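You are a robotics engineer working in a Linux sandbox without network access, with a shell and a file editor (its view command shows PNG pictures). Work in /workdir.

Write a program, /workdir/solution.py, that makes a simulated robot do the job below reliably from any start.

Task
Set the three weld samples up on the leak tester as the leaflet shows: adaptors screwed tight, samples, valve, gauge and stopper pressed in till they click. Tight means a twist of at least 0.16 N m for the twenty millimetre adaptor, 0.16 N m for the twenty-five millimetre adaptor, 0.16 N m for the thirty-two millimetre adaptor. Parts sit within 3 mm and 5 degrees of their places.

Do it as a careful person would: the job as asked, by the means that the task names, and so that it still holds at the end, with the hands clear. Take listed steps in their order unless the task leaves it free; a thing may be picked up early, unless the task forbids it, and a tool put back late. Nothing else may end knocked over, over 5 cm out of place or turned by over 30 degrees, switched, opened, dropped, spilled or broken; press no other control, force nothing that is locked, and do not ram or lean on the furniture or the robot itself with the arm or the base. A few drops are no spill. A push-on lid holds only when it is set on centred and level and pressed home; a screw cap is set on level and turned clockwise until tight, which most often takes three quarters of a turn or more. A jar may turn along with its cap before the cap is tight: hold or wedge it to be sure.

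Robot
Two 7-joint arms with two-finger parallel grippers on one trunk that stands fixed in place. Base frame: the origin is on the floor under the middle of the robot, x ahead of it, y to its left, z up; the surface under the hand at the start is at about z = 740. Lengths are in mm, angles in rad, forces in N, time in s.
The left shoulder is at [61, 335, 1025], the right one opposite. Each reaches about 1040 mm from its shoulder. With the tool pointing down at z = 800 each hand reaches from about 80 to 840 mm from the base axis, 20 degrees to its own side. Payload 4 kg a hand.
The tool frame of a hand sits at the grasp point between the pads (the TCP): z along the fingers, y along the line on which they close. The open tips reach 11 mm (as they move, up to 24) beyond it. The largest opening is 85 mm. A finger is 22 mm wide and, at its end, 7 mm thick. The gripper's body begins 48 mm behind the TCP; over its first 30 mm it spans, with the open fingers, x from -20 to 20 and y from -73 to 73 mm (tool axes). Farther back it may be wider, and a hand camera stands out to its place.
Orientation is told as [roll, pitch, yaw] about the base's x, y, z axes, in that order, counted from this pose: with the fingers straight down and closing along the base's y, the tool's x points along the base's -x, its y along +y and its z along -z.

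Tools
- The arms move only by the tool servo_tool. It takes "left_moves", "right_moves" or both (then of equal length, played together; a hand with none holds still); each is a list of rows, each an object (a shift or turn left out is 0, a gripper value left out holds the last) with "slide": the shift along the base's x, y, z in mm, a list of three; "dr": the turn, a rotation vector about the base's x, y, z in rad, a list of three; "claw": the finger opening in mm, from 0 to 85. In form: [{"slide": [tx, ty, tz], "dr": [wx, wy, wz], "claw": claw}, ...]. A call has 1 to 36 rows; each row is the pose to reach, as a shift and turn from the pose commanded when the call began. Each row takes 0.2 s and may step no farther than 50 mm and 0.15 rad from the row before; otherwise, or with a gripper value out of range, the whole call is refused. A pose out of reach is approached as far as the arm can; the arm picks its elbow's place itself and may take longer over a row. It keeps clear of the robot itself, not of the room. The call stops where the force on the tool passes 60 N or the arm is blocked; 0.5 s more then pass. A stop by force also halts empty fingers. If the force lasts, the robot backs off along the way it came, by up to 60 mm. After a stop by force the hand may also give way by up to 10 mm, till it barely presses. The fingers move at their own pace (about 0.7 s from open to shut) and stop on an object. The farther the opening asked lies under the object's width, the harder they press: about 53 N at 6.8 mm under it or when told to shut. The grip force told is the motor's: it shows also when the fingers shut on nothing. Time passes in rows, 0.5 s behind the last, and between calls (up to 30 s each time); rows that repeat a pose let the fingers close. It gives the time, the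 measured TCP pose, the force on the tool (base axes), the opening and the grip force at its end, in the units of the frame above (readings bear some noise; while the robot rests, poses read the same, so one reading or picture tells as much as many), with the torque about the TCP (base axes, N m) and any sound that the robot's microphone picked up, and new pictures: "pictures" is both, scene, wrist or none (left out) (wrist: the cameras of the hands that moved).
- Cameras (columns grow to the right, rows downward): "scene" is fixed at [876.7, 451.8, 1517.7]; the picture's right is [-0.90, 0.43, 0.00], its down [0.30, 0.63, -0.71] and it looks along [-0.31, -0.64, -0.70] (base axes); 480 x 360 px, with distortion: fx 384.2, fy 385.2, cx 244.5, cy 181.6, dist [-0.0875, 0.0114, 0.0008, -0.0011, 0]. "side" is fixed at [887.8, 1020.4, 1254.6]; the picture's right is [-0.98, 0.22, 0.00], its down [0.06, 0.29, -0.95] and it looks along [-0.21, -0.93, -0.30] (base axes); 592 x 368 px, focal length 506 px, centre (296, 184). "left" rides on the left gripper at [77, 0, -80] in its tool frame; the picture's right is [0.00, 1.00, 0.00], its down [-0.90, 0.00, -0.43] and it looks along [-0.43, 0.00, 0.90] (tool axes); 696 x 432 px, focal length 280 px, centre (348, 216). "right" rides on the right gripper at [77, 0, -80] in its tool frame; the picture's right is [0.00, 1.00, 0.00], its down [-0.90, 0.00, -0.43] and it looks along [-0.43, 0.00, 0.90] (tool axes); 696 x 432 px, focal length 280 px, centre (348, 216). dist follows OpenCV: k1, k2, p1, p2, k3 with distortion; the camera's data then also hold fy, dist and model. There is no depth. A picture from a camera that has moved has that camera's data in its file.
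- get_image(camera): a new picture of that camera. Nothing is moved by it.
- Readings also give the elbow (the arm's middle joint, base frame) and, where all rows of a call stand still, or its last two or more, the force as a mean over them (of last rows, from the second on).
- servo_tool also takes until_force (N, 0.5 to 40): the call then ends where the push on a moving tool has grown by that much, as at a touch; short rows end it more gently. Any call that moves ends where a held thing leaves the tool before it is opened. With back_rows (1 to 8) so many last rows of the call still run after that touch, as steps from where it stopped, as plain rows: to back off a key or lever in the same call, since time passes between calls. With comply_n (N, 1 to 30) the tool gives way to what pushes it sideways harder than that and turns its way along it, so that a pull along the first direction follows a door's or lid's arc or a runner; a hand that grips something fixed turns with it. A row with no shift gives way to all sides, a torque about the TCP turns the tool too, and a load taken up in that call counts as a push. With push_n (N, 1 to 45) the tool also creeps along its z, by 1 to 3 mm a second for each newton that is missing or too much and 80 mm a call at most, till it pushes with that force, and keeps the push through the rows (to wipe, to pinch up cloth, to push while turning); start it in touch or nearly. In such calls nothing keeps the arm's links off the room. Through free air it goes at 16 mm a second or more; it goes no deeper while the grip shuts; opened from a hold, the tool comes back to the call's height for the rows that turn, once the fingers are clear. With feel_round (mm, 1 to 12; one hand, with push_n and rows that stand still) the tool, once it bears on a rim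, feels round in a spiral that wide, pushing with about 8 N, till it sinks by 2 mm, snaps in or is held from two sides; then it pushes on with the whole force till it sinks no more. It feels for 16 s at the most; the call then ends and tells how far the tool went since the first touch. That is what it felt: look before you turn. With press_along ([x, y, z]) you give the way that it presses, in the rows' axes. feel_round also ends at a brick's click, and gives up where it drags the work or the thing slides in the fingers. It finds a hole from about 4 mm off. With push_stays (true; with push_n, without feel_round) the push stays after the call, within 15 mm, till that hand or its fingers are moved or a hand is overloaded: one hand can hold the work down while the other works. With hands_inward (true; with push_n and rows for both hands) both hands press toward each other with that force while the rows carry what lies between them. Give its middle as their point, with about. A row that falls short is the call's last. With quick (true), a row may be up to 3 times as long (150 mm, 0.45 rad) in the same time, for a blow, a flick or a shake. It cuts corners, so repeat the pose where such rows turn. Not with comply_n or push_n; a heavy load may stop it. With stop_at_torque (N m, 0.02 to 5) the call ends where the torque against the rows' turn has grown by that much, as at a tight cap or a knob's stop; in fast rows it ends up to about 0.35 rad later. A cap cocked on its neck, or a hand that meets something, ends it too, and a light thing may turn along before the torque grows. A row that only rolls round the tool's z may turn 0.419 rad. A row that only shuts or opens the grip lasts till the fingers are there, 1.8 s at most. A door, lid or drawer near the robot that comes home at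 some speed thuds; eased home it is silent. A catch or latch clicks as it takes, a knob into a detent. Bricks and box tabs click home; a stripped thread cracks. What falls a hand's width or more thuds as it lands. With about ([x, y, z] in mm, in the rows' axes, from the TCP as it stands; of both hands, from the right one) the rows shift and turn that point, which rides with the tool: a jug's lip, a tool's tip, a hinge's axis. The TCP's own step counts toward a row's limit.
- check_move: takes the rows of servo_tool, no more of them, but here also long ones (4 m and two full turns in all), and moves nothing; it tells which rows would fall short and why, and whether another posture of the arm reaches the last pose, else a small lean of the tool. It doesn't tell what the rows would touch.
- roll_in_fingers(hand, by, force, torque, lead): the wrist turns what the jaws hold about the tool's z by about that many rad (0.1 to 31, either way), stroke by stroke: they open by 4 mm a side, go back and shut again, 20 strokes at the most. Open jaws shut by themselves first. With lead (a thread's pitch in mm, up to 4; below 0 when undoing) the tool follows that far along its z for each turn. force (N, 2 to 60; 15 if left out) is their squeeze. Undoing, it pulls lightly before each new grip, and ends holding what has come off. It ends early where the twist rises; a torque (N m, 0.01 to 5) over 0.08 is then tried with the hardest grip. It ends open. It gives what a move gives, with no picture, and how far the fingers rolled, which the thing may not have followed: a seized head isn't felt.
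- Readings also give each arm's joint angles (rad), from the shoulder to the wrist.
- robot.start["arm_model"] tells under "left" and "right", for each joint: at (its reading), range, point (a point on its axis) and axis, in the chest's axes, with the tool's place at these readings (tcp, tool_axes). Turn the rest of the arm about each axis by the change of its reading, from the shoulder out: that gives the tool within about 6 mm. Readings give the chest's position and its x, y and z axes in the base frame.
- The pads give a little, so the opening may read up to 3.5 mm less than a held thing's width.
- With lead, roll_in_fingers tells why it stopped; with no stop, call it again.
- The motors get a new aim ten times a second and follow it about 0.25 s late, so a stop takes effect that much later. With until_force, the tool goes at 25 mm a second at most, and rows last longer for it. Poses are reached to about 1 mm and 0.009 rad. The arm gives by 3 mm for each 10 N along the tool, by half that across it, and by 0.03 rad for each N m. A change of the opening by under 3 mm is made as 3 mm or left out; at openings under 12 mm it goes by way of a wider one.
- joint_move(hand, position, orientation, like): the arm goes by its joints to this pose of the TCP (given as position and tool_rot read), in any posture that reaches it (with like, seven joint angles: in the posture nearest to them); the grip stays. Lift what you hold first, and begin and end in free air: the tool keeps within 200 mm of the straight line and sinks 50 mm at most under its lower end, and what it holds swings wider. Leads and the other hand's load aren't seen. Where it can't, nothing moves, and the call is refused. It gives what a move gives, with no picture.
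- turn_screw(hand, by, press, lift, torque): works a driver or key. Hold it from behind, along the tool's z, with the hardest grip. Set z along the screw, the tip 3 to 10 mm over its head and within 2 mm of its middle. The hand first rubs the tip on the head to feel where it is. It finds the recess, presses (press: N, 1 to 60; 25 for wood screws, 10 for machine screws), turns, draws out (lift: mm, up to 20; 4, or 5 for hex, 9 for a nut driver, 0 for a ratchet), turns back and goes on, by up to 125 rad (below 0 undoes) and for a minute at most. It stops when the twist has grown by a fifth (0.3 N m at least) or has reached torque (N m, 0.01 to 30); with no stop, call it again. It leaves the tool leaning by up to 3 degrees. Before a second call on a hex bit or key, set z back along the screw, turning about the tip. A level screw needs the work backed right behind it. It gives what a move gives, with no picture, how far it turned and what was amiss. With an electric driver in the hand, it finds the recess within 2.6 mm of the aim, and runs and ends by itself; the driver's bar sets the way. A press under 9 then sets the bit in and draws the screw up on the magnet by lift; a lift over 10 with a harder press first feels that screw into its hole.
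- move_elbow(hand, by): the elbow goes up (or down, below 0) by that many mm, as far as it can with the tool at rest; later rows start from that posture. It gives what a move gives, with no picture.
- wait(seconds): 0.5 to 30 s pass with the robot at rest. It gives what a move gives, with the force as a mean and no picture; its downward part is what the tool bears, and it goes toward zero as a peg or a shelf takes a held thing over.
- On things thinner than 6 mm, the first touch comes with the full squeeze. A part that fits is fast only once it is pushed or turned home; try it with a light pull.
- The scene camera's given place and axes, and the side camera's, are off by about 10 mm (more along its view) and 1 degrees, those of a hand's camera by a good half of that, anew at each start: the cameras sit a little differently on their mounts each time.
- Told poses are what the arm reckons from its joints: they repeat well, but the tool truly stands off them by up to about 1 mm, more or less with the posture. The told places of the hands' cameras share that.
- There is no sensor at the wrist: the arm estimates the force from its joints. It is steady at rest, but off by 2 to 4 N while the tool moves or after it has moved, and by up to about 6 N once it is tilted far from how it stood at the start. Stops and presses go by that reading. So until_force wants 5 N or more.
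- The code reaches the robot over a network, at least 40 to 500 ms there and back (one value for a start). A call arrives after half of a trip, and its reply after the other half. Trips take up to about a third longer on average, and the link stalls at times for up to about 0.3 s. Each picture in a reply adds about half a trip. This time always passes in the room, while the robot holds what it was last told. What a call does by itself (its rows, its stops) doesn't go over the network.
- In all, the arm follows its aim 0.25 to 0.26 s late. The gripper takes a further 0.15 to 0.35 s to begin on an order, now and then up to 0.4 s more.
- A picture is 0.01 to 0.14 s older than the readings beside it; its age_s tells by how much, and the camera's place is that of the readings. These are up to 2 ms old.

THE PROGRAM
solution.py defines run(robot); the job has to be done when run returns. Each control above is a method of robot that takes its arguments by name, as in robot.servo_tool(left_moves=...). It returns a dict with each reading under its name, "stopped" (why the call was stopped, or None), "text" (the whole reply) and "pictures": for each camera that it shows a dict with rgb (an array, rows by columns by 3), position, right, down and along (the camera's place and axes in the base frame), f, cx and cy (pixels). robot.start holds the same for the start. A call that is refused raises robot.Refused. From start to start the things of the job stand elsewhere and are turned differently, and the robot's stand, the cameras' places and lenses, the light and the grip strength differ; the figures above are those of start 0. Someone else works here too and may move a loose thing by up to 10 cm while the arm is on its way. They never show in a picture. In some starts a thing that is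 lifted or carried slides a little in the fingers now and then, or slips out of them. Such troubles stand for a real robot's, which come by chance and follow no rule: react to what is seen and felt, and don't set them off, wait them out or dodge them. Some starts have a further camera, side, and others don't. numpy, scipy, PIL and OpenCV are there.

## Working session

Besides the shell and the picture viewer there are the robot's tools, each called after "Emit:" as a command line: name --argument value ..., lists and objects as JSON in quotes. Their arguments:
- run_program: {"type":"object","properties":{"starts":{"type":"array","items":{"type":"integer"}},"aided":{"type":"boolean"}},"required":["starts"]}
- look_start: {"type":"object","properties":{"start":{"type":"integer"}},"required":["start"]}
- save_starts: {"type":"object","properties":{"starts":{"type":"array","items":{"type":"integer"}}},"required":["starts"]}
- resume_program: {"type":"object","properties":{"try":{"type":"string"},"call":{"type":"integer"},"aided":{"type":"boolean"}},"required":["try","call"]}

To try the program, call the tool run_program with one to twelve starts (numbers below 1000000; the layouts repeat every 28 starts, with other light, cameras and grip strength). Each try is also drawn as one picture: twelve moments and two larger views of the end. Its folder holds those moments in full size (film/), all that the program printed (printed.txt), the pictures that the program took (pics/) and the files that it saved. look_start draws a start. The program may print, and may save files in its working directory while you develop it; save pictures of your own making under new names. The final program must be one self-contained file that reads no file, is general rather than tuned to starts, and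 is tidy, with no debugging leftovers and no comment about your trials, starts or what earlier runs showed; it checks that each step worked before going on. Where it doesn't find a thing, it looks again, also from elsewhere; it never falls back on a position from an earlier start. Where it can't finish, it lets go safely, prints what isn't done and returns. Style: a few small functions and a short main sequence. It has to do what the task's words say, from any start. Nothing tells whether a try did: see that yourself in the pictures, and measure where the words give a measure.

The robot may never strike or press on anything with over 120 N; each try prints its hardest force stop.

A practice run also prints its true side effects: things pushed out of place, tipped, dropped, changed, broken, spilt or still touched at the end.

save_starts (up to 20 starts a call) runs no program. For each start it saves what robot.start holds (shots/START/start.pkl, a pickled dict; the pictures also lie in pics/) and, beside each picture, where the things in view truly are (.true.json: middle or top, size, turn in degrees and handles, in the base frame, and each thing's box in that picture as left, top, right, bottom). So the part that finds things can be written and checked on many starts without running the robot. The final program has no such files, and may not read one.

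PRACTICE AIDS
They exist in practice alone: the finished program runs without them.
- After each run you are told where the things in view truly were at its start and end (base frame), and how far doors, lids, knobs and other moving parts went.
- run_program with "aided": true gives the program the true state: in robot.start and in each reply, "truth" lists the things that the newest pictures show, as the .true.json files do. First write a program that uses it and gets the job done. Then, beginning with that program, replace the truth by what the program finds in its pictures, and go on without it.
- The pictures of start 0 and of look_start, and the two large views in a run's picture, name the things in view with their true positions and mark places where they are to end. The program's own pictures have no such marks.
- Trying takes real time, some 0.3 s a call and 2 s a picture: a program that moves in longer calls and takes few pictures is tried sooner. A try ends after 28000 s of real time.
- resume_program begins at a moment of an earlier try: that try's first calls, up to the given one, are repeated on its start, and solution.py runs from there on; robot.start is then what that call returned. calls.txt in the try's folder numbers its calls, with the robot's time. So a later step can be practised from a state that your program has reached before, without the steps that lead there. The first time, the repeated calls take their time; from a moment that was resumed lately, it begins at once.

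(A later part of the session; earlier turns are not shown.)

```bash
cd /workdir; ls; wc -l src/*.py; cat src/g_job.py
```

```text
dev
pics
runs
shots
solution.py
src
start0
  179 src/a_geometry.py
  164 src/b_models.py
  252 src/c_vision.py
  188 src/d_arm.py
  156 src/e_cell.py
  189 src/f_plan.py
  332 src/g_job.py
 1460 total
# ---------------------------------------------------------------- handling a part

DOWN = [0.0, 0.0, -1.0]
PITCH, THREAD = 2.0, 6.5  # an adaptor's lead per turn, and how far it travels till it is tight


def travel(cell, arm, goal, body, *without, claw=None):
    obstacles = cell.obstacles(*without) + cell.other(arm).solids
    for give in (0, 1):
        way = arm.route(arm.pose, arm.angles, goal, obstacles, body, give)
        if way:
            return arm.run(way[0], claw)
    raise Setback(f"the {arm.side} hand has no free way")


def apart(part, one, other):
    return norm(carry(one, part.skin) - carry(other, part.skin), axis=1).max()


def descend(arm, goal):
    """Lower the hand toward the goal till it touches something; tell how far over the goal it stays."""
    for force in (6, 7):
        if arm.pose[2, 3] > goal[2, 3] + 1.5:
            arm.move(goal, until_force=force)
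            show("descend", arm, goal)  # DEV
    return arm.pose[2, 3] - goal[2, 3]


def approach(cell, move):
    """Bring the open fingers over the part, and see from there where exactly it is."""
    arm, part, known = move.arm, move.part, move.part.pose
    travel(cell, arm, shift(Z, HOVER) @ known @ move.hold, move.grip.hand, claw=move.grip.opening)
    loose = (part, frame(part.middle), [0, 0, 0, 0, 0, 0.05] if part.in_mouth else [5, 5, 0, 0, 0, 0.15])
    quality = fit([part], [cell.photo(arm)], cell.scenery(part), [loose], (16, 10, 6, 4, 3, 2))
    print("  again", round(quality, 2), round(apart(part, known, part.pose), 1))  # DEV
    keep("again", cell, arm, part, known)  # DEV
    if quality < 0.12 or apart(part, known, part.pose) > 12:
        raise Setback(f"the {part.name} isn't where it was")
    arm.move(shift(Z, 35) @ part.pose @ move.hold)


def holding(move):
    return abs(move.arm.gap - move.grip.width) < 4


def shut(move):
    move.arm.servo([{"claw": move.grip.width - 8}])
    if not holding(move):
        raise Setback(f"the fingers don't hold the {move.part.name}")


def pick(cell, move):
    approach(cell, move)
    if descend(move.arm, move.part.pose @ move.hold) > 3:
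        raise Setback(f"the fingers met something on their way to the {move.part.name}")
    shut(move)


def seen_hold(cell, move, hold):
    """How the part seems to sit in the fingers, and whether that differs clearly from this hold."""
    arm, part = move.arm, move.part
    views, others = [cell.photo(arm)], cell.scenery(part)
    part.pose = expected = arm.pose @ inv(hold)
    keep("hand", cell, arm, part, expected)  # DEV
    steady = fit([part], views, others, [(part, arm.pose, [0.3, 0.3, 0.3, 0, 0.005, 0])], (3, 2, 2))
    slid = fit([part], views, others, [(part, arm.pose, [3, 0.5, 4, 0, 0.1, 0])], (20, 14, 9, 6, 4, 3, 2))
    change = inv(arm.pose) @ part.pose @ hold  # DEV
    print("  in hand", round(steady, 2), round(slid, 2), place_of(change), np.degrees(turn_of(change))[1].round(1))  # DEV
    changed = slid > max(1.3 * steady, steady + 0.08) and apart(part, expected, part.pose) > 2
    return inv(part.pose) @ arm.pose, changed


def line_up(cell, move, height):
    """Lift the part to this height over its goal; gives the move with the hold as it then is.

    A picture from so close has a bias, so only the change since the grip is taken from it."""
    before, _ = seen_hold(cell, move, move.hold)
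    for _ in range(3):
        travel(cell, move.arm, shift(Z, height) @ move.goal @ move.hold, laden(move), move.part)
        now, changed = seen_hold(cell, move, before)
        if not holding(move):
            break
        if not changed:
            return move
        move, before = move._replace(hold=move.hold @ inv(before) @ now), now
    raise Setback(f"the {move.part.name} slips in the fingers")


def take_to_goal(cell, move, height, set_down):
    """Carry the part over its goal and set it down there; failing that, put it back."""
    arm, origin = move.arm, move.part.pose
    try:
        move = line_up(cell, move, height)
        set_down(move)
    except Setback:
        move.part.pose = origin
        if holding(move):
            with suppress(Setback):
                travel(cell, arm, shift(Z, 25) @ origin @ move.hold, laden(move), move.part)
            descend(arm, shift(Z, TABLE_HEIGHT - arm.pose[2, 3]) @ arm.pose)
        raise
    move.part.pose = move.goal
    return move


def let_go(cell):
    """Open the fingers, wider if they catch on something, and take the hand up and away."""
    arm = cell.arm
    for wider in (0, 12):
        if arm.gap < arm.opening + wider - 2:
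            arm.servo([{"claw": min(arm.opening + wider, 85)}])
        if arm.pose[2, 3] > TABLE_HEIGHT + 260 or not arm.move(shift(Z, 35) @ arm.pose, until_force=10)["stopped"]:
            break
        print("CAUGHT", arm.read("force"))  # DEV
    cell.withdraw(arm)


def enter(move):
    """Lower the part into its base's mouth, feeling for it if it comes down on the rim."""
    arm, goal = move.arm, move.goal @ move.hold
    for width in (5, 9):
        if descend(arm, goal) > ENTERED:
            arm.servo([{}], push_n=10, press_along=DOWN, feel_round=width)
            show("feel", arm, goal)  # DEV
        if arm.pose[2, 3] - goal[2, 3] <= ENTERED:
            return
        arm.play([shift(Z, 8) @ arm.pose, shift(Z, move.part.depth + 10) @ goal])
    raise Setback(f"the {move.part.name} doesn't go in")


def free_rows(cell, move, path):
    """How many rows of a path with the part in its base's mouth the arm can play."""
    arm = move.arm
    room = clearance(carry(path, move.grip.hand), cell.obstacles(move.part) + cell.other(arm).solids)
    free = path[:np.cumprod(np.isfinite(arm.strain(path)) & (room > 1.5)).sum()]
    trace = arm.follow(arm.angles, free, cell.obstacles())
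    return max([row + 1 for row, joints in enumerate(trace) if arm.at_ease(joints)], default=1)


def swivel(cell, move):
    """Turn the part to its goal without taking it out of its base's mouth; tell whether the arm could."""
    arm, axis = move.arm, move.part.seat
    short = turn_of(move.goal @ inv(move.part.pose))[2]
    for angle in (short, short - np.copysign(2 * PI, short)):
        path = axis @ spin(Z, np.linspace(0, angle, int(abs(angle) / 0.13) + 2)) @ inv(axis) @ arm.pose
        if free_rows(cell, move, path) == len(path):
            arm.run(path)
            show(f"swivelled {angle:.1f}", arm, move.goal @ move.hold)  # DEV
            return True
    return False


def stroke(cell, move, way, height, **options):
    """Turn the hand about the adaptor's axis as far as it can; tell how far it did."""
    arm, axis = move.arm, move.part.seat
    start = turn_of(inv(axis) @ arm.pose @ inv(move.hold))[2]
    angles = way * 0.14 * np.arange(0.5, 36)
    heights = np.maximum(height + np.minimum(angles, 0) * PITCH / (2 * PI), 0)
    path = axis @ spin(Z, start + angles) @ shift(Z, heights) @ move.hold
    arm.play(path[:free_rows(cell, move, path)], **options)
    return (way * (turn_of(inv(axis) @ arm.pose @ inv(move.hold))[2] - start) + 0.5) % (2 * PI) - 0.5


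def tighten(move, idle):
    """Twist on by a little, harder each time; gives the highest torque over the idle reading."""
    arm, axis, twist = move.arm, move.part.seat, 0
    for angle in (0.06, 0.09, 0.12):
        if twist < 0.6:
            arm.move(axis @ spin(Z, -angle) @ inv(axis) @ arm.pose)
            twist = max(twist, arm.read("torque")[2] - idle)
    return twist


def screw(cell, move):
    """Turn the adaptor clockwise, stroke by stroke, till it bears a firm twist; tell whether it does."""
    arm, total = move.arm, 0
    height = np.clip((arm.pose - move.goal @ move.hold)[2, 3], 0, THREAD)
    for _ in range(25):
        stroke(cell, move, 1, height)
        shut(move)
        idle, turned = arm.read("torque")[2], stroke(cell, move, -1, height, stop_at_torque=0.45)
        height, total = max(height - turned * PITCH / (2 * PI), 0), total + turned
        show(f"turn {turned:.2f} {total:.1f}", arm, move.goal @ move.hold)  # DEV
        twist = tighten(move, idle) if arm.link.reading["stopped"] else 0
        arm.servo([{"claw": move.grip.opening}])
        if twist: print("   twist", idle, round(twist, 2), arm.read("torque")[2], arm.link.reading.get("heard", ""))  # DEV
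        if twist > 0.3 or total > 45:
            break
    return twist > 0.3


def push(arm, *forces):
    for force in forces:
        arm.servo([{}] * 8, push_n=force, press_along=DOWN)
        show(f"push {force}", arm)  # DEV


def fit_part(cell, move):
    """Screw an adaptor on; set another part in its base's mouth, and seat it with a light push."""
    part, clicks = move.part, cell.link.clicks
    pick(cell, move)
    if not part.in_mouth or (isinstance(part, Gauge) and not swivel(cell, move)):
        move = take_to_goal(cell, move, part.depth + 14, enter)
    part.pose = move.goal
    if isinstance(part, Adaptor):
        part.done = screw(cell, move)
        if not part.done:
            raise Setback(f"the {part.name} doesn't get tight")
    elif not isinstance(part, Gauge) or move.goal[:3, 0] @ cell.tester.pose[:3, 0] < -0.99:
        push(move.arm, 15, 2)
        show("seated", move.arm, move.goal @ move.hold)  # DEV
        part.done, part.ready = cell.link.clicks > clicks, True
    let_go(cell)


def press_part(cell, move):
    """Press the part down with the finger tips, afresh and harder each time, till it clicks."""
    arm, part, clicks = move.arm, move.part, cell.link.clicks
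    part.ready = False
    approach(cell, move)
    for force, shove in ((30, 0), (45, 0), (45, 3), (45, 6)):
        if not part.done:
            descend(arm, part.pose @ move.hold)
            push(arm, force)
            if shove and cell.link.clicks == clicks:
                arm.servo([{"slide": [0, 0, -shove]}] * 3)
                show("shove", arm)  # DEV
            show("pressed", arm, move.goal @ move.hold)  # DEV
            part.done = cell.link.clicks > clicks
            arm.run([shift(Z, 25) @ part.pose @ move.hold])
    if not part.done:
        raise Setback(f"the {part.name} doesn't click")
    let_go(cell)


def clear_part(cell, move):
    """Put the part down where it will be handier to take."""
    pick(cell, move)
    take_to_goal(cell, move, 20, lambda move: descend(move.arm, shift(Z, -3) @ move.goal @ move.hold))
    let_go(cell)


def drag_part(cell, move):
    """Drag the part along under the finger tips, and see where it has got to."""
    arm, part, way = move.arm, move.part, place_of(move.goal) - place_of(move.part.pose)
    approach(cell, move)
    descend(arm, shift(Z, -4) @ part.pose @ move.hold)
    arm.servo([{}] * 3, push_n=6, press_along=DOWN)
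    rows = [{"slide": (share * way).tolist()} for share in np.linspace(0, 1, int(norm(way) / 3) + 1)]
    arm.servo(rows, push_n=6, press_along=DOWN)
    show(f"dragged {way}", arm, move.goal @ move.hold)  # DEV
    arm.move(shift(Z, 20) @ arm.pose)
    let_go(cell)
    cell.survey(arm)


# ---------------------------------------------------------------- the job

def attempt(cell, part, planner, action):
    """Do with the part what the planner finds, or change to the arm that it needs; tell whether either."""
    move = part.pose is not None and planner(cell, part)
    if move and move.arm is not cell.arm:
        cell.work_with(move.arm)
        if not move.arm.calibrated:
            cell.survey(move.arm)
    elif move:
        print(f"{cell.link.reading['t']:.0f}", action.__name__, part.name, move.arm.side, move.grip.width, round(move.cost, 1), np.degrees(np.arccos(-np.array([part.pose @ move.hold, move.goal @ move.hold])[:, 2, 2].clip(-1, 1))).round())  # DEV
        action(cell, move)
    return bool(move)


def shift_part(cell, part):
    """Take the part to a handier place, or else drag it; tell whether there was a way."""
    part.shifts += 1
    return part.shifts <= 10 and (attempt(cell, part, plan_clearing, clear_part)
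                                  or attempt(cell, part, plan_dragging, drag_part))


def make_room(cell):
    """Bring out the parts that the standing samples would shut in."""
    for part in cell.steps[1] + cell.steps[2]:
        while not part.done and part.pose is not None and shut_in(cell, part):
            if not shift_part(cell, part):
                break


def do_step(cell, step):
    for _ in range(25):
        waiting = [part for part in step if not part.done and part.base.done]
        if not waiting:
            return
        if not (any(attempt(cell, part, plan_pressing, press_part) for part in waiting)
                or any(attempt(cell, part, plan_fitting, fit_part) for part in waiting)
                or any(shift_part(cell, part) for part in waiting)):
            break
    raise Setback("found no way to take the " + " or the ".join(part.name for part in waiting))


def work_round(cell):
    """Look the table over, and do the first step that isn't done; tell whether there was one."""
    lost = cell.views and any(part.pose is None for part in cell.parts)
    cell.survey(cell.other(cell.arm) if lost else cell.arm)
    for step in cell.steps:
        if not all(part.done for part in step):
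            if step is cell.steps[1]:
                make_room(cell)
            do_step(cell, step)
            return True
    return False


def show(tag, arm, goal=None):  # DEV
    r = arm.link.reading  # DEV
    print(" ", tag, r["t"], place_of(arm.pose) - (0 if goal is None else place_of(goal)), "F", arm.read("force"), "T", arm.read("torque")[2], "gap", arm.gap, r[arm.side + "_grip_force"], (r["stopped"] or "")[17:50], r.get("heard", ""))  # DEV


def keep(tag, cell, arm, part, pose):  # DEV
    import pickle  # DEV
    pickle.dump((tag, cell.link.reading["t"], arm.side, cell.parts.index(part), pose, cell.tester.pose, cell.leaflet.pose, [p.pose for p in cell.parts], arm.mount.pose), open("kept.pkl", "ab"))  # DEV


def run(robot):
    cell = Cell(robot)
    for _ in range(16):
        try:
            if not work_round(cell):
                return
        except Setback as setback:
            print(f"Setback at {cell.link.reading['t']:.0f} s: {setback}")
            with suppress(Setback):
                let_go(cell)
    print("Not done:", ", ".join(part.name for part in cell.parts if not part.done) or "the last look")
```

```bash
cd /workdir; cat src/d_arm.py; cat dev/build.sh; cat dev/strip.py
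```

```text
# ---------------------------------------------------------------- the arms

JOINT_MARGINS = np.array([[0.1, 2.0, 0.9, 0.2, 0.3, 2.17, 0.2], [0.1, 0.1, 0.9, 0.1, 0.3, 0.06, 0.2]])
READY = np.array([0.3, 0, 1.4, 0, 1.44])  # joints 2 to 6: elbow up, hand high and pointing down
LEVELS = TABLE_HEIGHT + np.array([0, 100, 130, 160, 200, 250, 330])


class Setback(Exception):
    """A step didn't go as planned."""


def glide(start, end, steps, long_way=0):
    """Poses on a straight line: the tool's axis swings the shortest way, and it rolls about it."""
    tilt = swing(start[:3, 2], end[:3, 2])
    rest = inv(frame(turn=tilt) @ start) @ end
    roll = np.arctan2(rest[1, 0], rest[0, 0])
    roll -= long_way * np.copysign(2 * PI, roll)
    share = np.linspace(0, 1, steps + 1)[1:]
    poses = spin(tilt, share) @ start @ spin(Z, share * roll)
    poses[:, :3, 3] = place_of(start) + np.outer(share, place_of(end) - place_of(start))
    return poses


def rows_between(start, end, long_way=0, step=45.0):
    """The glide between two poses, cut as finely as the servo's rows have to be."""
    first = glide(start, end, 100, long_way)[0]
    steps = 100 * max(norm(place_of(first) - place_of(start)) / step, norm(turn_of(first @ inv(start))) / 0.13)
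    return glide(start, end, int(steps) + 1, long_way)


class Link:
    """The robot, with its newest readings and the count of the clicks that it has heard."""

    def __init__(self, robot):
        self.robot, self.reading, self.clicks = robot, robot.start, 0

    def call(self, name, **arguments):
        try:
            self.reading = getattr(self.robot, name)(**arguments)
        except self.robot.Refused as refusal:
            raise Setback(f"{name} was refused: {refusal}")
        self.clicks += any(word in str(self.reading.get("heard")) for word in ("snap", "click"))
        return self.reading


class Arm:
    """One arm: its readings, its kinematics and its moves."""

    def __init__(self, link, side):
        self.link, self.side, self.calibrated = link, side, False
        self.model = {key: np.array(value) for key, value in link.robot.start["arm_model"][side].items()}
        self.chest, self.tool = frame(link.reading["chest position"]), frame(self.model["tcp"])
        self.chest[:3, :3] = np.transpose(link.reading["chest axes"])
        self.tool[:3, :3] = self.model["tool_axes"].T
        joints = carry(self.chest, np.r_[self.model["point"][1::2], [self.model["tcp"]]])
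        self.shoulder, self.lengths = joints[0], norm(np.diff(joints, axis=0), axis=1)
        self.low, self.high = self.model["range"].T + JOINT_MARGINS * [[1], [-1]]
        self.mount, self.aim, self.opening = Thing("camera mount", [], np.eye(4)), None, 85

    def read(self, name):
        return np.array(self.link.reading[f"{self.side}_{name}"], float)

    @property
    def pose(self):
        turn = Rotation.from_euler("xyz", self.read("tool_rot")).as_rotvec()
        return frame(self.read("position"), turn) @ spin(Y, PI)

    @property
    def angles(self):
        return self.read("joint angles")

    @property
    def gap(self):
        return float(np.clip(self.read("finger_gap"), 0, 85))

    @property
    def solids(self):
        points = self.forward(self.angles)[1]
        return [rod(points[k], points[k + 2], 55) for k in (1, 3)] + moved(self.pose, hand_solids(self.gap))

    def forward(self, angles):
        """The tool's pose, and each joint's point and axis, at these angles."""
        points, axes = self.model["point"], unit(self.model["axis"])
        turns = frame(points, (angles - self.model["at"])[:, None] * axes) @ frame(-points)
        links = np.array(list(itertools.accumulate(turns, np.matmul, initial=self.chest))[1:])
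        return links[-1] @ self.tool, carry(links, points[:, None])[:, 0], (links[:, :3, :3] @ axes[..., None])[..., 0]

    def strain(self, tools):
        """How awkward the tool poses are with the elbow up; infinite where they are out of reach."""
        (upper, fore, hand), fingers = self.lengths, tools[:, :3, 2]
        wrist = place_of(tools) - hand * fingers - self.shoulder
        far, along = norm(wrist, axis=1, keepdims=True), unit(wrist)
        ahead = np.clip((far ** 2 + upper ** 2 - fore ** 2) / (2 * far), 1 - upper, upper - 1)
        elbow = ahead * along + np.sqrt(upper ** 2 - ahead ** 2) * unit(Z - along * along[:, 2:])
        forearm, slack = wrist - elbow, upper + fore - far[:, 0]
        bend = norm(swing(forearm, fingers), axis=1)
        twist = norm(swing(np.cross(elbow, forearm), np.cross(forearm, fingers)), axis=1)
        stoop = np.sum(elbow[:, :2] * unit(wrist[:, :2]), 1)
        off_trunk = norm((self.shoulder + np.linspace(elbow, wrist, 4))[..., :2], axis=2).min(0)
        excess = [1 - slack / 50, slack / 100 - 3.5, 2 * bend - 3.2, 1.5 - 3 * bend, twist - 1.7,
                  1 - stoop / 100, 4 - off_trunk / 60]
        possible = (slack > 8) & (slack < 470) & (bend > 0.25) & (bend < 1.95) & (twist < 2.5) & (off_trunk > 160)
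        return np.where(possible, np.maximum(excess, 0).sum(0), np.inf)

    def follow(self, angles, path, obstacles, give=0.0):
        """The joint angles as the servo leads the tool along the path, as far as the arm gets.

        With give (0 to 1), so much of the margins is used up that plans leave for the real arm."""
        low, high = np.minimum(self.low, angles - 0.1) - 0.12 * give, np.maximum(self.high, angles + 0.1) + 0.12 * give
        (tool, points, axes), trace = self.forward(angles), []
        forearms = [np.linspace(points[3], points[5], 6)]
        for goal in path:
            jacobian = np.c_[np.cross(axes, place_of(tool) - points) / 1000, axes]
            error = np.r_[(place_of(goal) - place_of(tool)) / 1000, turn_of(goal @ inv(tool))]
            change = jacobian @ np.linalg.solve(jacobian.T @ jacobian + 2e-5 * np.eye(6), error)
            angles = angles + change
            if abs(change).max() > 0.7 or (angles < low).any() or (angles > high).any():
                break
            tool, points, axes = self.forward(angles)
            trace.append(angles)
            forearms.append(np.linspace(points[3], points[5], 6))
        room = clearance(np.array(forearms), obstacles, 75)
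        return trace[:np.cumprod(room[1:] > room[0] - 10 - 10 * give).sum()]

    def at_ease(self, angles):
        return bool((angles > self.low).all() and (angles < self.high).all())

    def route(self, start, angles, goal, obstacles, body, give=0.0):
        """The lowest free way for the body (points in the tool frame) and the last angles, or None."""
        for long_way in (0, 1):
            for level in LEVELS:
                up, over = (shift(Z, max(level - pose[2, 3], 0)) @ pose for pose in (start, goal))
                across = rows_between(up, over, long_way)
                if clearance(carry(glide(up, over, 2 * len(across), long_way), body), obstacles, 20).min() < 20:
                    continue
                path = np.r_[[start], rows_between(start, up), [up], across, [over], rows_between(over, goal)]
                trace = self.follow(angles, path, obstacles, give)
                if len(trace) == len(path) and (give or self.at_ease(trace[-1])):
                    return path[1:], trace[-1]
                break
        return None

    def way_back(self, obstacles, body):
        """A free way up and then straight in the joints to the ready posture, or None."""
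        x, y, _ = place_of(self.pose) - self.shoulder
        bearing = np.clip(np.arctan2(y, x), -0.6, 0.6) * self.model["axis"][0, 2]
        for lift, roll in grid([0, 40, 80, 140, 200], [0, -1.5, 1.5]):
            rise = rows_between(self.pose, shift(Z, lift) @ self.pose)
            lifted = [self.angles, *self.follow(self.angles, rise, obstacles)][-1]
            ready = np.r_[bearing, READY, np.clip(lifted[6] + roll, -2.4, 2.4)]
            poses = [self.forward(angles)[0] for angles in np.linspace(lifted, ready, 12)]
            back = np.concatenate([rows_between(*pair) for pair in zip([rise[-1]] + poses[1:], poses[1:])])
            path = np.r_[rise, back]
            free = clearance(carry(back, body), obstacles).min() > 12
            if free and len(self.follow(self.angles, path, obstacles, give=1)) == len(path):
                return path
        return None

    def servo(self, rows, **options):
        aim, self.aim = self.aim, None
        reply = self.link.call("servo_tool", **{f"{self.side}_moves": rows}, **options)
        if not reply["stopped"] and "push_n" not in options:
            self.aim = aim
        return reply

    def play(self, path, claw=None, **options):
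        """Lead the tool along the path in one call, whose rows count from the pose last aimed at."""
        start, self.aim = self.pose if self.aim is None else self.aim, path[-1]
        fingers = {} if claw is None else {"claw": claw}
        return self.servo([{"slide": (place_of(pose) - place_of(start)).tolist(),
                            "dr": turn_of(pose @ inv(start)).tolist(), **fingers} for pose in path], **options)

    def move(self, goal, **options):
        return self.play(rows_between(self.pose, goal, step=40), **options)

    def run(self, path, claw=None):
        """Play a path through free air, and make sure that the tool gets to its end."""
        self.aim, self.opening = None, self.opening if claw is None else claw
        for piece in np.array_split(path, (len(path) + 19) // 20):
            stopped = self.play(piece, claw)["stopped"]
            if stopped or norm(place_of(self.pose) - place_of(piece[-1])) > 8:
                raise Setback(f"the {self.side} hand fell short: {stopped}")

    def raise_elbow(self):
        if abs(self.angles[2]) > 0.8:
            self.link.call("move_elbow", hand=self.side, by=150)


cd /workdir
cat src/[a-z]_*.py > dev/prog.py
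if [ "$1" = clean ]; then python3 dev/strip.py; else cat dev/prog.py $1 dev/hooks.py > solution.py; fi
python3 -c "import ast;ast.parse(open('solution.py').read())" && wc -l solution.py
import re
s=''.join(l for l in open('/workdir/dev/prog.py') if not l.rstrip().endswith('# DEV'))
s=re.sub(r'\n{4,}','\n\n\n',s)
assert 'DEV' not in s and 'show(' not in s.replace('shows(','') and 'keep(' not in s
open('/workdir/solution.py','w').write(s)
```

```bash
cd /workdir; cat src/e_cell.py src/f_plan.py
```

```text
# ---------------------------------------------------------------- the bench as it is known

SURVEY = np.array([[-80, -220, 0], [80, -220, 0], [50, 0, 0], [80, 220, 0], [-80, 220, 0], [-100, 0, 0]])
OPEN_HAND = skin(hand_solids(85), 22)
DEGREE = PI / 180


class Cell:
    """The robot at its bench, and what is known of the things there."""

    def __init__(self, robot):
        self.link = Link(robot)
        self.arms = [Arm(self.link, side) for side in ("left", "right")]
        views = [View(robot.start["pictures"][name]) for name in ("scene", "left", "right")]
        self.tester, self.leaflet = Thing("tester", TESTER, guess_bench(views)), Thing("leaflet", LEAFLET)
        adaptors = [Adaptor(self.tester, *sizes) for sizes in ((32, 46), (25, 39), (20, 34))]
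        samples = [Sample(*sizes) for sizes in zip(adaptors, (32, 25, 20), (90, 96, 84), (34, 33, 32))]
        tops = [Valve(samples[2]), Gauge(samples[1]), Stopper(samples[0])]
        self.parts = samples + adaptors + tops
        self.steps = [[step[1], step[0], step[2]] for step in (adaptors, samples, tops)]  # the middle one first
        self.arm = min(self.arms, key=lambda arm: norm(arm.shoulder - place_of(self.tester.pose)))
        self.parked, self.views, self.table_colour = None, [], {}

    def things(self, *without):
        things = [thing for thing in [self.tester] + self.parts if thing not in without]
        return moved(self.tester.pose, FITTINGS) + [solid for thing in things for solid in thing.solids]

    def scenery(self, *without):
        """What a camera may see."""
        return self.things(*without) + moved(self.tester.pose, TABLE) + self.leaflet.solids

    def obstacles(self, *without):
        """What the hands have to keep off, apart from each other."""
        leaflet = [] if self.leaflet.pose is None else moved(self.leaflet.pose, LEAFLET_ROOM)
        return self.things(*without) + moved(self.tester.pose, ROOM) + leaflet + ROBOT

    def other(self, arm):
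        return self.arms[arm is self.arms[0]]

    def change_cost(self, arm):
        return 0.0 if arm is self.arm else 0.5 if arm.calibrated else 1.0

    def wander(self, arm, goals, costs):
        """Take the open hand to the best of the goals, high over the table; tell whether it got there."""
        arm.raise_elbow()
        obstacles = self.obstacles() + moved(self.tester.pose, UNSEEN) + self.other(arm).solids
        costs = costs + arm.strain(goals) + 0.15 * norm(turn_of(goals @ inv(arm.pose)), axis=1)
        costs[clearance(carry(goals, OPEN_HAND), obstacles, 25) < 25] = np.inf
        for goal in goals[cheapest(costs, 30)]:
            way = arm.route(arm.pose, arm.angles, goal, obstacles, OPEN_HAND)
            if way:
                arm.run(way[0], 85)
                return True
        return False

    def withdraw(self, arm):
        """Take the empty hand back from the work, with the elbow up."""
        path = arm.way_back(self.obstacles() + self.other(arm).solids, skin(hand_solids(arm.gap), 15))
        if path is not None:
            arm.run(path)
        else: print("NO WAY BACK", arm.angles)  # DEV
        arm.raise_elbow()

    def park(self, arm):
        """Take the hand out to its own side."""
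        far, bearing, roll = grid([280, 330, 380], [0.2, 0.45, 0.7], circle(8)).T
        spots = frame(arm.shoulder + 50 * Z) @ spin(Z, np.sign(arm.shoulder[1]) * bearing) @ shift(X, far)
        if not self.wander(arm, spots @ spin(Z, roll) @ spin(Y, PI), -2 * bearing - far / 100):
            raise Setback(f"the {arm.side} hand has no way aside")

    def work_with(self, arm):
        if self.parked is not self.other(arm):
            self.park(self.other(arm))
        self.arm, self.parked = arm, self.other(arm)

    def photo(self, arm):
        view = View(arm.servo([{}], pictures="wrist")["pictures"][arm.side], arm)
        spots = carry(self.tester.pose, grid(range(-220, 100, 12), range(-365, 370, 12), [0]))
        spots = spots[view.shows(spots, self.things())]
        if len(spots) > 20:
            self.table_colour[arm] = np.median(sample(view.rgb, view.project(spots)), 0)
        view.learn_colours(self.table_colour.get(arm, np.full(3, 128)))
        return view

    def look(self, arm, targets, distance, earlier=()):
        """Pictures of the targets, each from a side that the others don't have."""
        views, (tilt, side, roll) = [], grid([0.05, 0.3, 0.55, 0.8], circle(10), circle(8)).T
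        for target in targets:
            cameras = frame(target) @ spin(Z, side) @ spin(Y, PI - tilt) @ spin(Z, roll) @ shift(Z, -distance)
            goals = cameras @ inv(CAMERA)
            costs = np.where(goals[:, 2, 2] < -0.5, 0.5 * tilt, np.inf)
            for view in [*earlier, *views]:
                costs += 0.6 * np.exp(-(norm(turn_of(cameras @ inv(view.told)), axis=1) / 0.8) ** 2)
                costs += 0.6 * np.exp(-(norm(place_of(cameras) - place_of(view.told), axis=1) / 120) ** 2)
            if self.wander(arm, goals, costs):
                views.append(self.photo(arm))
        return views

    def calibrate(self, arm, views):
        """Fit the tester, the leaflet and the way the arm's camera sits on its mount to the views."""
        tester, leaflet, others = self.tester, self.leaflet, self.things(self.tester)
        mount = (arm.mount, np.eye(4), [4, 4, 8] + 3 * [DEGREE / 2])
        if leaflet.pose is None:
            fit([tester], views, [], [(tester, tester.pose, [20, 20, 0, 0, 0, 8 * DEGREE])], (25, 20, 12, 8))
        fit([tester], views, others, [(tester, tester.pose, [10, 10, 0, 0, 0, 3 * DEGREE]), mount], (12, 8, 6, 4, 3))
        leaflet.pose = tester.pose @ shift(X, 212)
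        loose = (leaflet, leaflet.pose, [25, 40, 0, 0, 0, 5 * DEGREE])
        fit([leaflet], views, self.things(), [loose], (40, 30, 20, 12, 8, 4, 2))
        bench = Thing("bench", TESTER + TABLE, tester.pose)
        loose = (bench, bench.pose, [3, 3, 0.1, 0, 0, DEGREE])
        quality = fit([bench], views, others + leaflet.solids, [loose, mount], (4, 3, 2, 2))
        tester.pose, arm.calibrated = bench.pose, quality > 0.3
        print("calibrated", arm.side, len(views), round(quality, 2))  # DEV
        if not arm.calibrated:
            raise Setback("the tester isn't where it seemed to be")

    def table_cells(self):
        """Places on the table, and on what is fixed to it."""
        cells = grid(range(-235, 330, 5), range(-395, 400, 5), [0])
        share = np.minimum(cast(1e5 * Z, cells, TESTER[:1] + FITTINGS)[0], 1)
        return carry(self.tester.pose, cells + np.outer(1e5 * (1 - share), Z))

    def confirm(self, part):
        """See whether a fitted part is still home."""
        part.centre(0)
        home = part.pose
        quality = fit([part], self.views, self.scenery(part), [(part, home, [1, 1, 1, 0, 0, 0])], (4, 3, 2))
        print("  seen", part.name, round(quality, 2), place_of(part.pose) - place_of(home))  # DEV
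        part.pose, part.done = home, quality > 0.12

    def find(self, parts):
        for part in parts:
            quality = search(part, self.views, self.scenery(part), self.table_cells())
            print("  found", part.name, round(quality, 2), None if part.pose is None else part.middle)  # DEV
            if quality < 0.18:
                part.pose = None
            elif part.base.done and part.in_mouth:
                part.centre(max(part.pose[2, 3] - part.seat[2, 3], 0))

    def survey(self, arm):
        """Look the whole table over, and again from elsewhere if a part isn't found."""
        self.work_with(arm)
        targets = carry(self.tester.pose, SURVEY)
        self.views = self.look(arm, targets, 420, self.views)
        if len(self.views) < 3:
            raise Setback(f"the {arm.side} hand can't look the table over")
        self.calibrate(arm, self.views)
        for part in itertools.chain(*self.steps):
            if part.done:
                self.confirm(part)
        self.find([part for part in self.parts if not part.done])
        if any(part.pose is None for part in self.parts):
            self.views += self.look(arm, targets, 360, self.views)
            self.find([part for part in self.parts if part.pose is None])


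# ---------------------------------------------------------------- planning a part's move

HOVER = 55.0
Move = namedtuple("Move", "cost arm part grip hold goal")


def tilt_cost(downward, steepest=1.65):
    tilt = np.arccos(np.clip(downward, -1, 1))
    return np.where(tilt < steepest, 0.5 * tilt ** 2, np.inf)


def rate(cell, part, grip, poses, holds, costs):
    """Add to the costs (one for each arm) how awkward it is to hold the part so at these poses.

    Gives the indices of the best ones that leave the hand free to come and go, and their costs."""
    obstacles, tools = cell.obstacles(part), poses @ holds
    costs = costs + np.transpose([arm.strain(tools) for arm in cell.arms])
    index, tightness = np.arange(len(tools)), np.zeros(len(tools))
    for thinning, count in ((13, 15000), (1, 700)):
        index = index[cheapest(costs[index].min(1) + tightness[index], count)]
        if len(index):
            fingers = clearance(carry(tools[index], grip.fingers[::thinning]), obstacles, 7)
            body = clearance(carry(tools[index], grip.body[::thinning]), obstacles, 25)
            lifted = inv(poses[index]) @ shift(Z, np.array([[6], [16], [30]])) @ tools[index]
            own = clearance(carry(lifted, grip.open_pads[::thinning]), part.shape).min(0)
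            tightness[index] = (7 - fingers) / 8 + (25 - body) / 30
            index = index[(fingers > 1.5) & (body > 6) & (own > 1.5)]
    return index, costs[index] + tightness[index, None]


def pair_up(cell, part, grip, goals, holds, costs):
    """The moves that leave the hand free at their goals, of those that do so at their start."""
    index, costs = rate(cell, part, grip, goals, holds, costs + [cell.change_cost(arm) for arm in cell.arms])
    return [Move(cost, arm, part, grip, holds[row], goals[row])
            for row, both in zip(index, costs) for arm, cost in zip(cell.arms, both) if cost < np.inf]


def moves(cell, part, grip, goals, goal_costs, steepest):
    """The moves by which this grip can take the part to one of the goals."""
    fingers = grip.holds[:, :3, 2]
    placing = goal_costs + tilt_cost(-fingers @ goals[:, 2, :3].T, steepest)
    picking = grip.costs + tilt_cost(-fingers @ part.pose[2, :3], 1.1) + placing.min(1)
    poses = np.broadcast_to(part.pose, grip.holds.shape)
    picks, costs = rate(cell, part, grip, poses, grip.holds, picking[:, None])
    rows, ends = np.nonzero(np.isfinite(placing[picks]))
    extra = placing[picks[rows], ends] - placing.min(1)[picks[rows]]
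    return pair_up(cell, part, grip, goals[ends], grip.holds[picks[rows]], costs[rows] + extra[:, None])


def laden(move):
    """Points on the hand and the part that it holds, in the tool frame."""
    return np.r_[move.grip.hand, carry(inv(move.hold), move.part.skin[::7])]


def choose(cell, options):
    """The best of the moves for which the arm has a way, or None."""
    failed = set()
    for move in sorted(options, key=lambda move: move.cost):
        arm, pick, place = move.arm, move.part.pose @ move.hold, move.goal @ move.hold
        coming, going = ((arm, *np.round(pose[:3] * [2.5, 2.5, 2.5, 0.01]).flat) for pose in (pick, place))
        if coming in failed or going in failed or len(failed) > 40:
            continue
        parked = cell.other(arm).solids if arm is cell.arm else []
        way = arm.route(arm.pose, arm.angles, shift(Z, HOVER) @ pick, cell.obstacles() + parked, move.grip.hand)
        if way and arm.route(pick, way[1], place, cell.obstacles(move.part) + parked, laden(move)):
            return move
        failed.add(going if way else coming)
    return None


def plan(cell, part, goals, goal_costs, steepest=1.65):
    return choose(cell, [move for grip in part.grips for move in moves(cell, part, grip, goals, goal_costs, steepest)])


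def plan_fitting(cell, part):
    """The best move of the part straight to its seat; the gauge's dial should look to the front."""
    heading = turn_of(cell.tester.pose)[2]
    askew = circle(24) - PI
    costs = (askew != 0) * (1.5 + 0.2 * abs(askew)) * isinstance(part, Gauge)
    goals = part.seat @ spin(Z, heading + PI + askew)
    return plan(cell, part, goals, costs, 0.3 if isinstance(part, Adaptor) else 1.65)


def lowest(tools, grip):
    """The height of the gripper's lowest point at each of the tool poses."""
    return (tools[:, 2, :3] @ np.r_[grip.fingers, grip.body].T).min(1) + tools[:, 2, 3]


def handy_hold(grip, attitude):
    """The hold by which a part that rests so on a bare table is best taken and stood up."""
    tools, fingers = attitude @ grip.holds, grip.holds[:, :3, 2]
    costs = grip.costs + tilt_cost(-tools[:, 2, 2]) + tilt_cost(-fingers[:, 2]) + abs(tools[:, 2, 1])
    return grip.holds[np.argmin(np.where(lowest(tools, grip) > 3, costs, np.inf))]


def plan_clearing(cell, part):
    """The best move of the part to another free place, from where it will be handy to take."""
    standing, _, lying = part.rests
    squat, upright = isinstance(part, (Adaptor, Stopper)), part.pose[2, 2] > 0.9
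    attitudes = [(standing, 0)] if squat or upright else []
    attitudes += [] if upright else [(lying @ spin(Z, over), 3 * squat) for over in (0, PI)]
    u, v, heading = grid(range(-190, -60, 20), range(-330, 340, 20), circle(12)).T
    spots, grip = frame(np.c_[u, v, 0 * u], np.outer(heading, Z)), part.grips[0]
    goals, goal_costs = [], []
    for attitude, cost in attitudes:
        outline, poses = carry(spots @ attitude, part.skin[::15]), cell.tester.pose @ spots @ attitude
        room = clearance(carry(poses, part.skin[::15]), cell.things(), 40)
        usable = (room > 8) & (outline[..., 0] > -205).all(1) & (abs(outline[..., 1]) < 365).all(1)
        costs = np.where(usable, cost + (40 - room) / 25 + np.hypot(u, v) / 400, np.inf)
        holds = np.broadcast_to(handy_hold(grip, attitude), poses.shape)
        index, costs = rate(cell, part, grip, poses, holds, costs[:, None])
        best = cheapest(costs.min(1), 200)[::2]
        goals, goal_costs = goals + list(poses[index[best]]), goal_costs + list(costs.min(1)[best])
    return plan(cell, part, np.array(goals), np.array(goal_costs)) if goals else None


def free_shifts(cell, part):
    """The shifts of the part along the table that run neither into a thing nor toward an edge."""
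    shifts = np.multiply.outer(np.arange(0, 65, 5), spin(Z, circle(16))[:, :3, 0])
    room = clearance(carry(frame(shifts) @ part.pose, part.skin[::3]), cell.things(part) + cell.leaflet.solids, 2)
    u, v, _ = carry(inv(cell.tester.pose), part.middle + shifts).transpose(2, 0, 1)
    inside = np.minimum(np.minimum(u + 225, 385 - abs(v)), 45)
    free = np.cumprod((room > room[0] - 1) & (inside >= inside[0]), 0) > 0
    return shifts[2:][free[2:]]


def handy_shifts(cell, part):
    """The best of the free shifts after which the fingers can get round the part, and their costs."""
    shifts, grip = free_shifts(cell, part), part.grips[0]
    tools = part.pose @ grip.holds
    costs = grip.costs + tilt_cost(-tools[:, 2, 2], 1.1)
    usable = np.flatnonzero(np.isfinite(costs) & (lowest(tools, grip) > cell.tester.pose[2, 3] + 2))
    ends, rows = pairs(range(len(shifts)), usable[::len(usable) // 400 + 1])
    costs = costs[rows] + norm(shifts[ends], axis=1) / 80
    index, costs = rate(cell, part, grip, frame(shifts[ends]) @ part.pose, grip.holds[rows], costs[:, None])
    best = np.full(len(shifts), np.inf)
    np.minimum.at(best, ends[index], costs.min(1))
    return shifts[cheapest(best, 60)], best[cheapest(best, 60)]


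def touches(part, gap):
    """Tool poses with the finger tips on top of the part: flat, or leaning on their lower edge."""
    side, lean = grid(circle(36), np.arange(-8, 9) * 0.15).T
    points, top = carry(part.pose, part.skin), place_of(part.pose @ shift(Z, part.grips[0].middle))
    top[2] = points[norm((points - top)[:, :2], axis=1) < 26, 2].max()
    return frame(top) @ spin(Z, side) @ spin(Y, PI + lean) @ shift(X, 11 * np.sign(lean)) @ shift(Z, -finger_reach(gap))


def plan_pressing(cell, part):
    """The best way to set the finger tips on a part that is ready to be pressed home."""
    if not (part.ready and part.in_mouth):
        return None
    tools = touches(part, part.crown)
    poses, costs = np.broadcast_to(part.pose, tools.shape), 10 * tilt_cost(-tools[:, 2:3, 2], 0.8)
    return choose(cell, pair_up(cell, part, Fingers(part.crown, 0), poses, inv(part.pose) @ tools, costs))


def plan_dragging(cell, part):
    """The best drag of the part under the finger tips toward a place where it can be taken.

    As far as a round part rolls, the tips have to go twice as far; they soon run off it."""
    axis, upright = part.pose[:3, 2], abs(part.pose[2, 2]) > 0.7
    tips = Fingers(upright * part.crown, 0)
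    tools, (shifts, costs) = touches(part, tips.width), handy_shifts(cell, part)
    across = unit(np.cross(axis, Z)) * (not upright and not isinstance(part, Gauge))
    shifts = shifts / np.maximum(abs(shifts @ across) / 18, 1)[:, None]
    ends, rows = pairs(range(len(shifts)), range(len(tools)))
    rolled = np.outer(shifts[ends] @ across, across)
    holds = inv(part.pose) @ frame(-rolled / 2) @ tools[rows]
    costs = costs[ends] + 3 * tilt_cost(-tools[rows, 2, 2]) + abs(np.sum(rolled * tools[rows, :3, 1], 1)) / 30
    index, costs = rate(cell, part, tips, np.broadcast_to(part.pose, holds.shape), holds, costs[:, None])
    goals = frame((shifts[ends] + rolled)[index]) @ part.pose
    return choose(cell, pair_up(cell, part, tips, goals, holds[index], costs))


def shut_in(cell, part):
    """Whether the part couldn't be fitted once those of its own step and the steps before are in."""
    poses = [other.pose for other in cell.parts]
    for step in cell.steps:
        for other in step:
            other.pose = other.pose if other is part or other.done else other.seat
        if part in step:
            break
    move = plan_fitting(cell, part)
    for other, pose in zip(cell.parts, poses):
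        other.pose = pose
    return move is None
```

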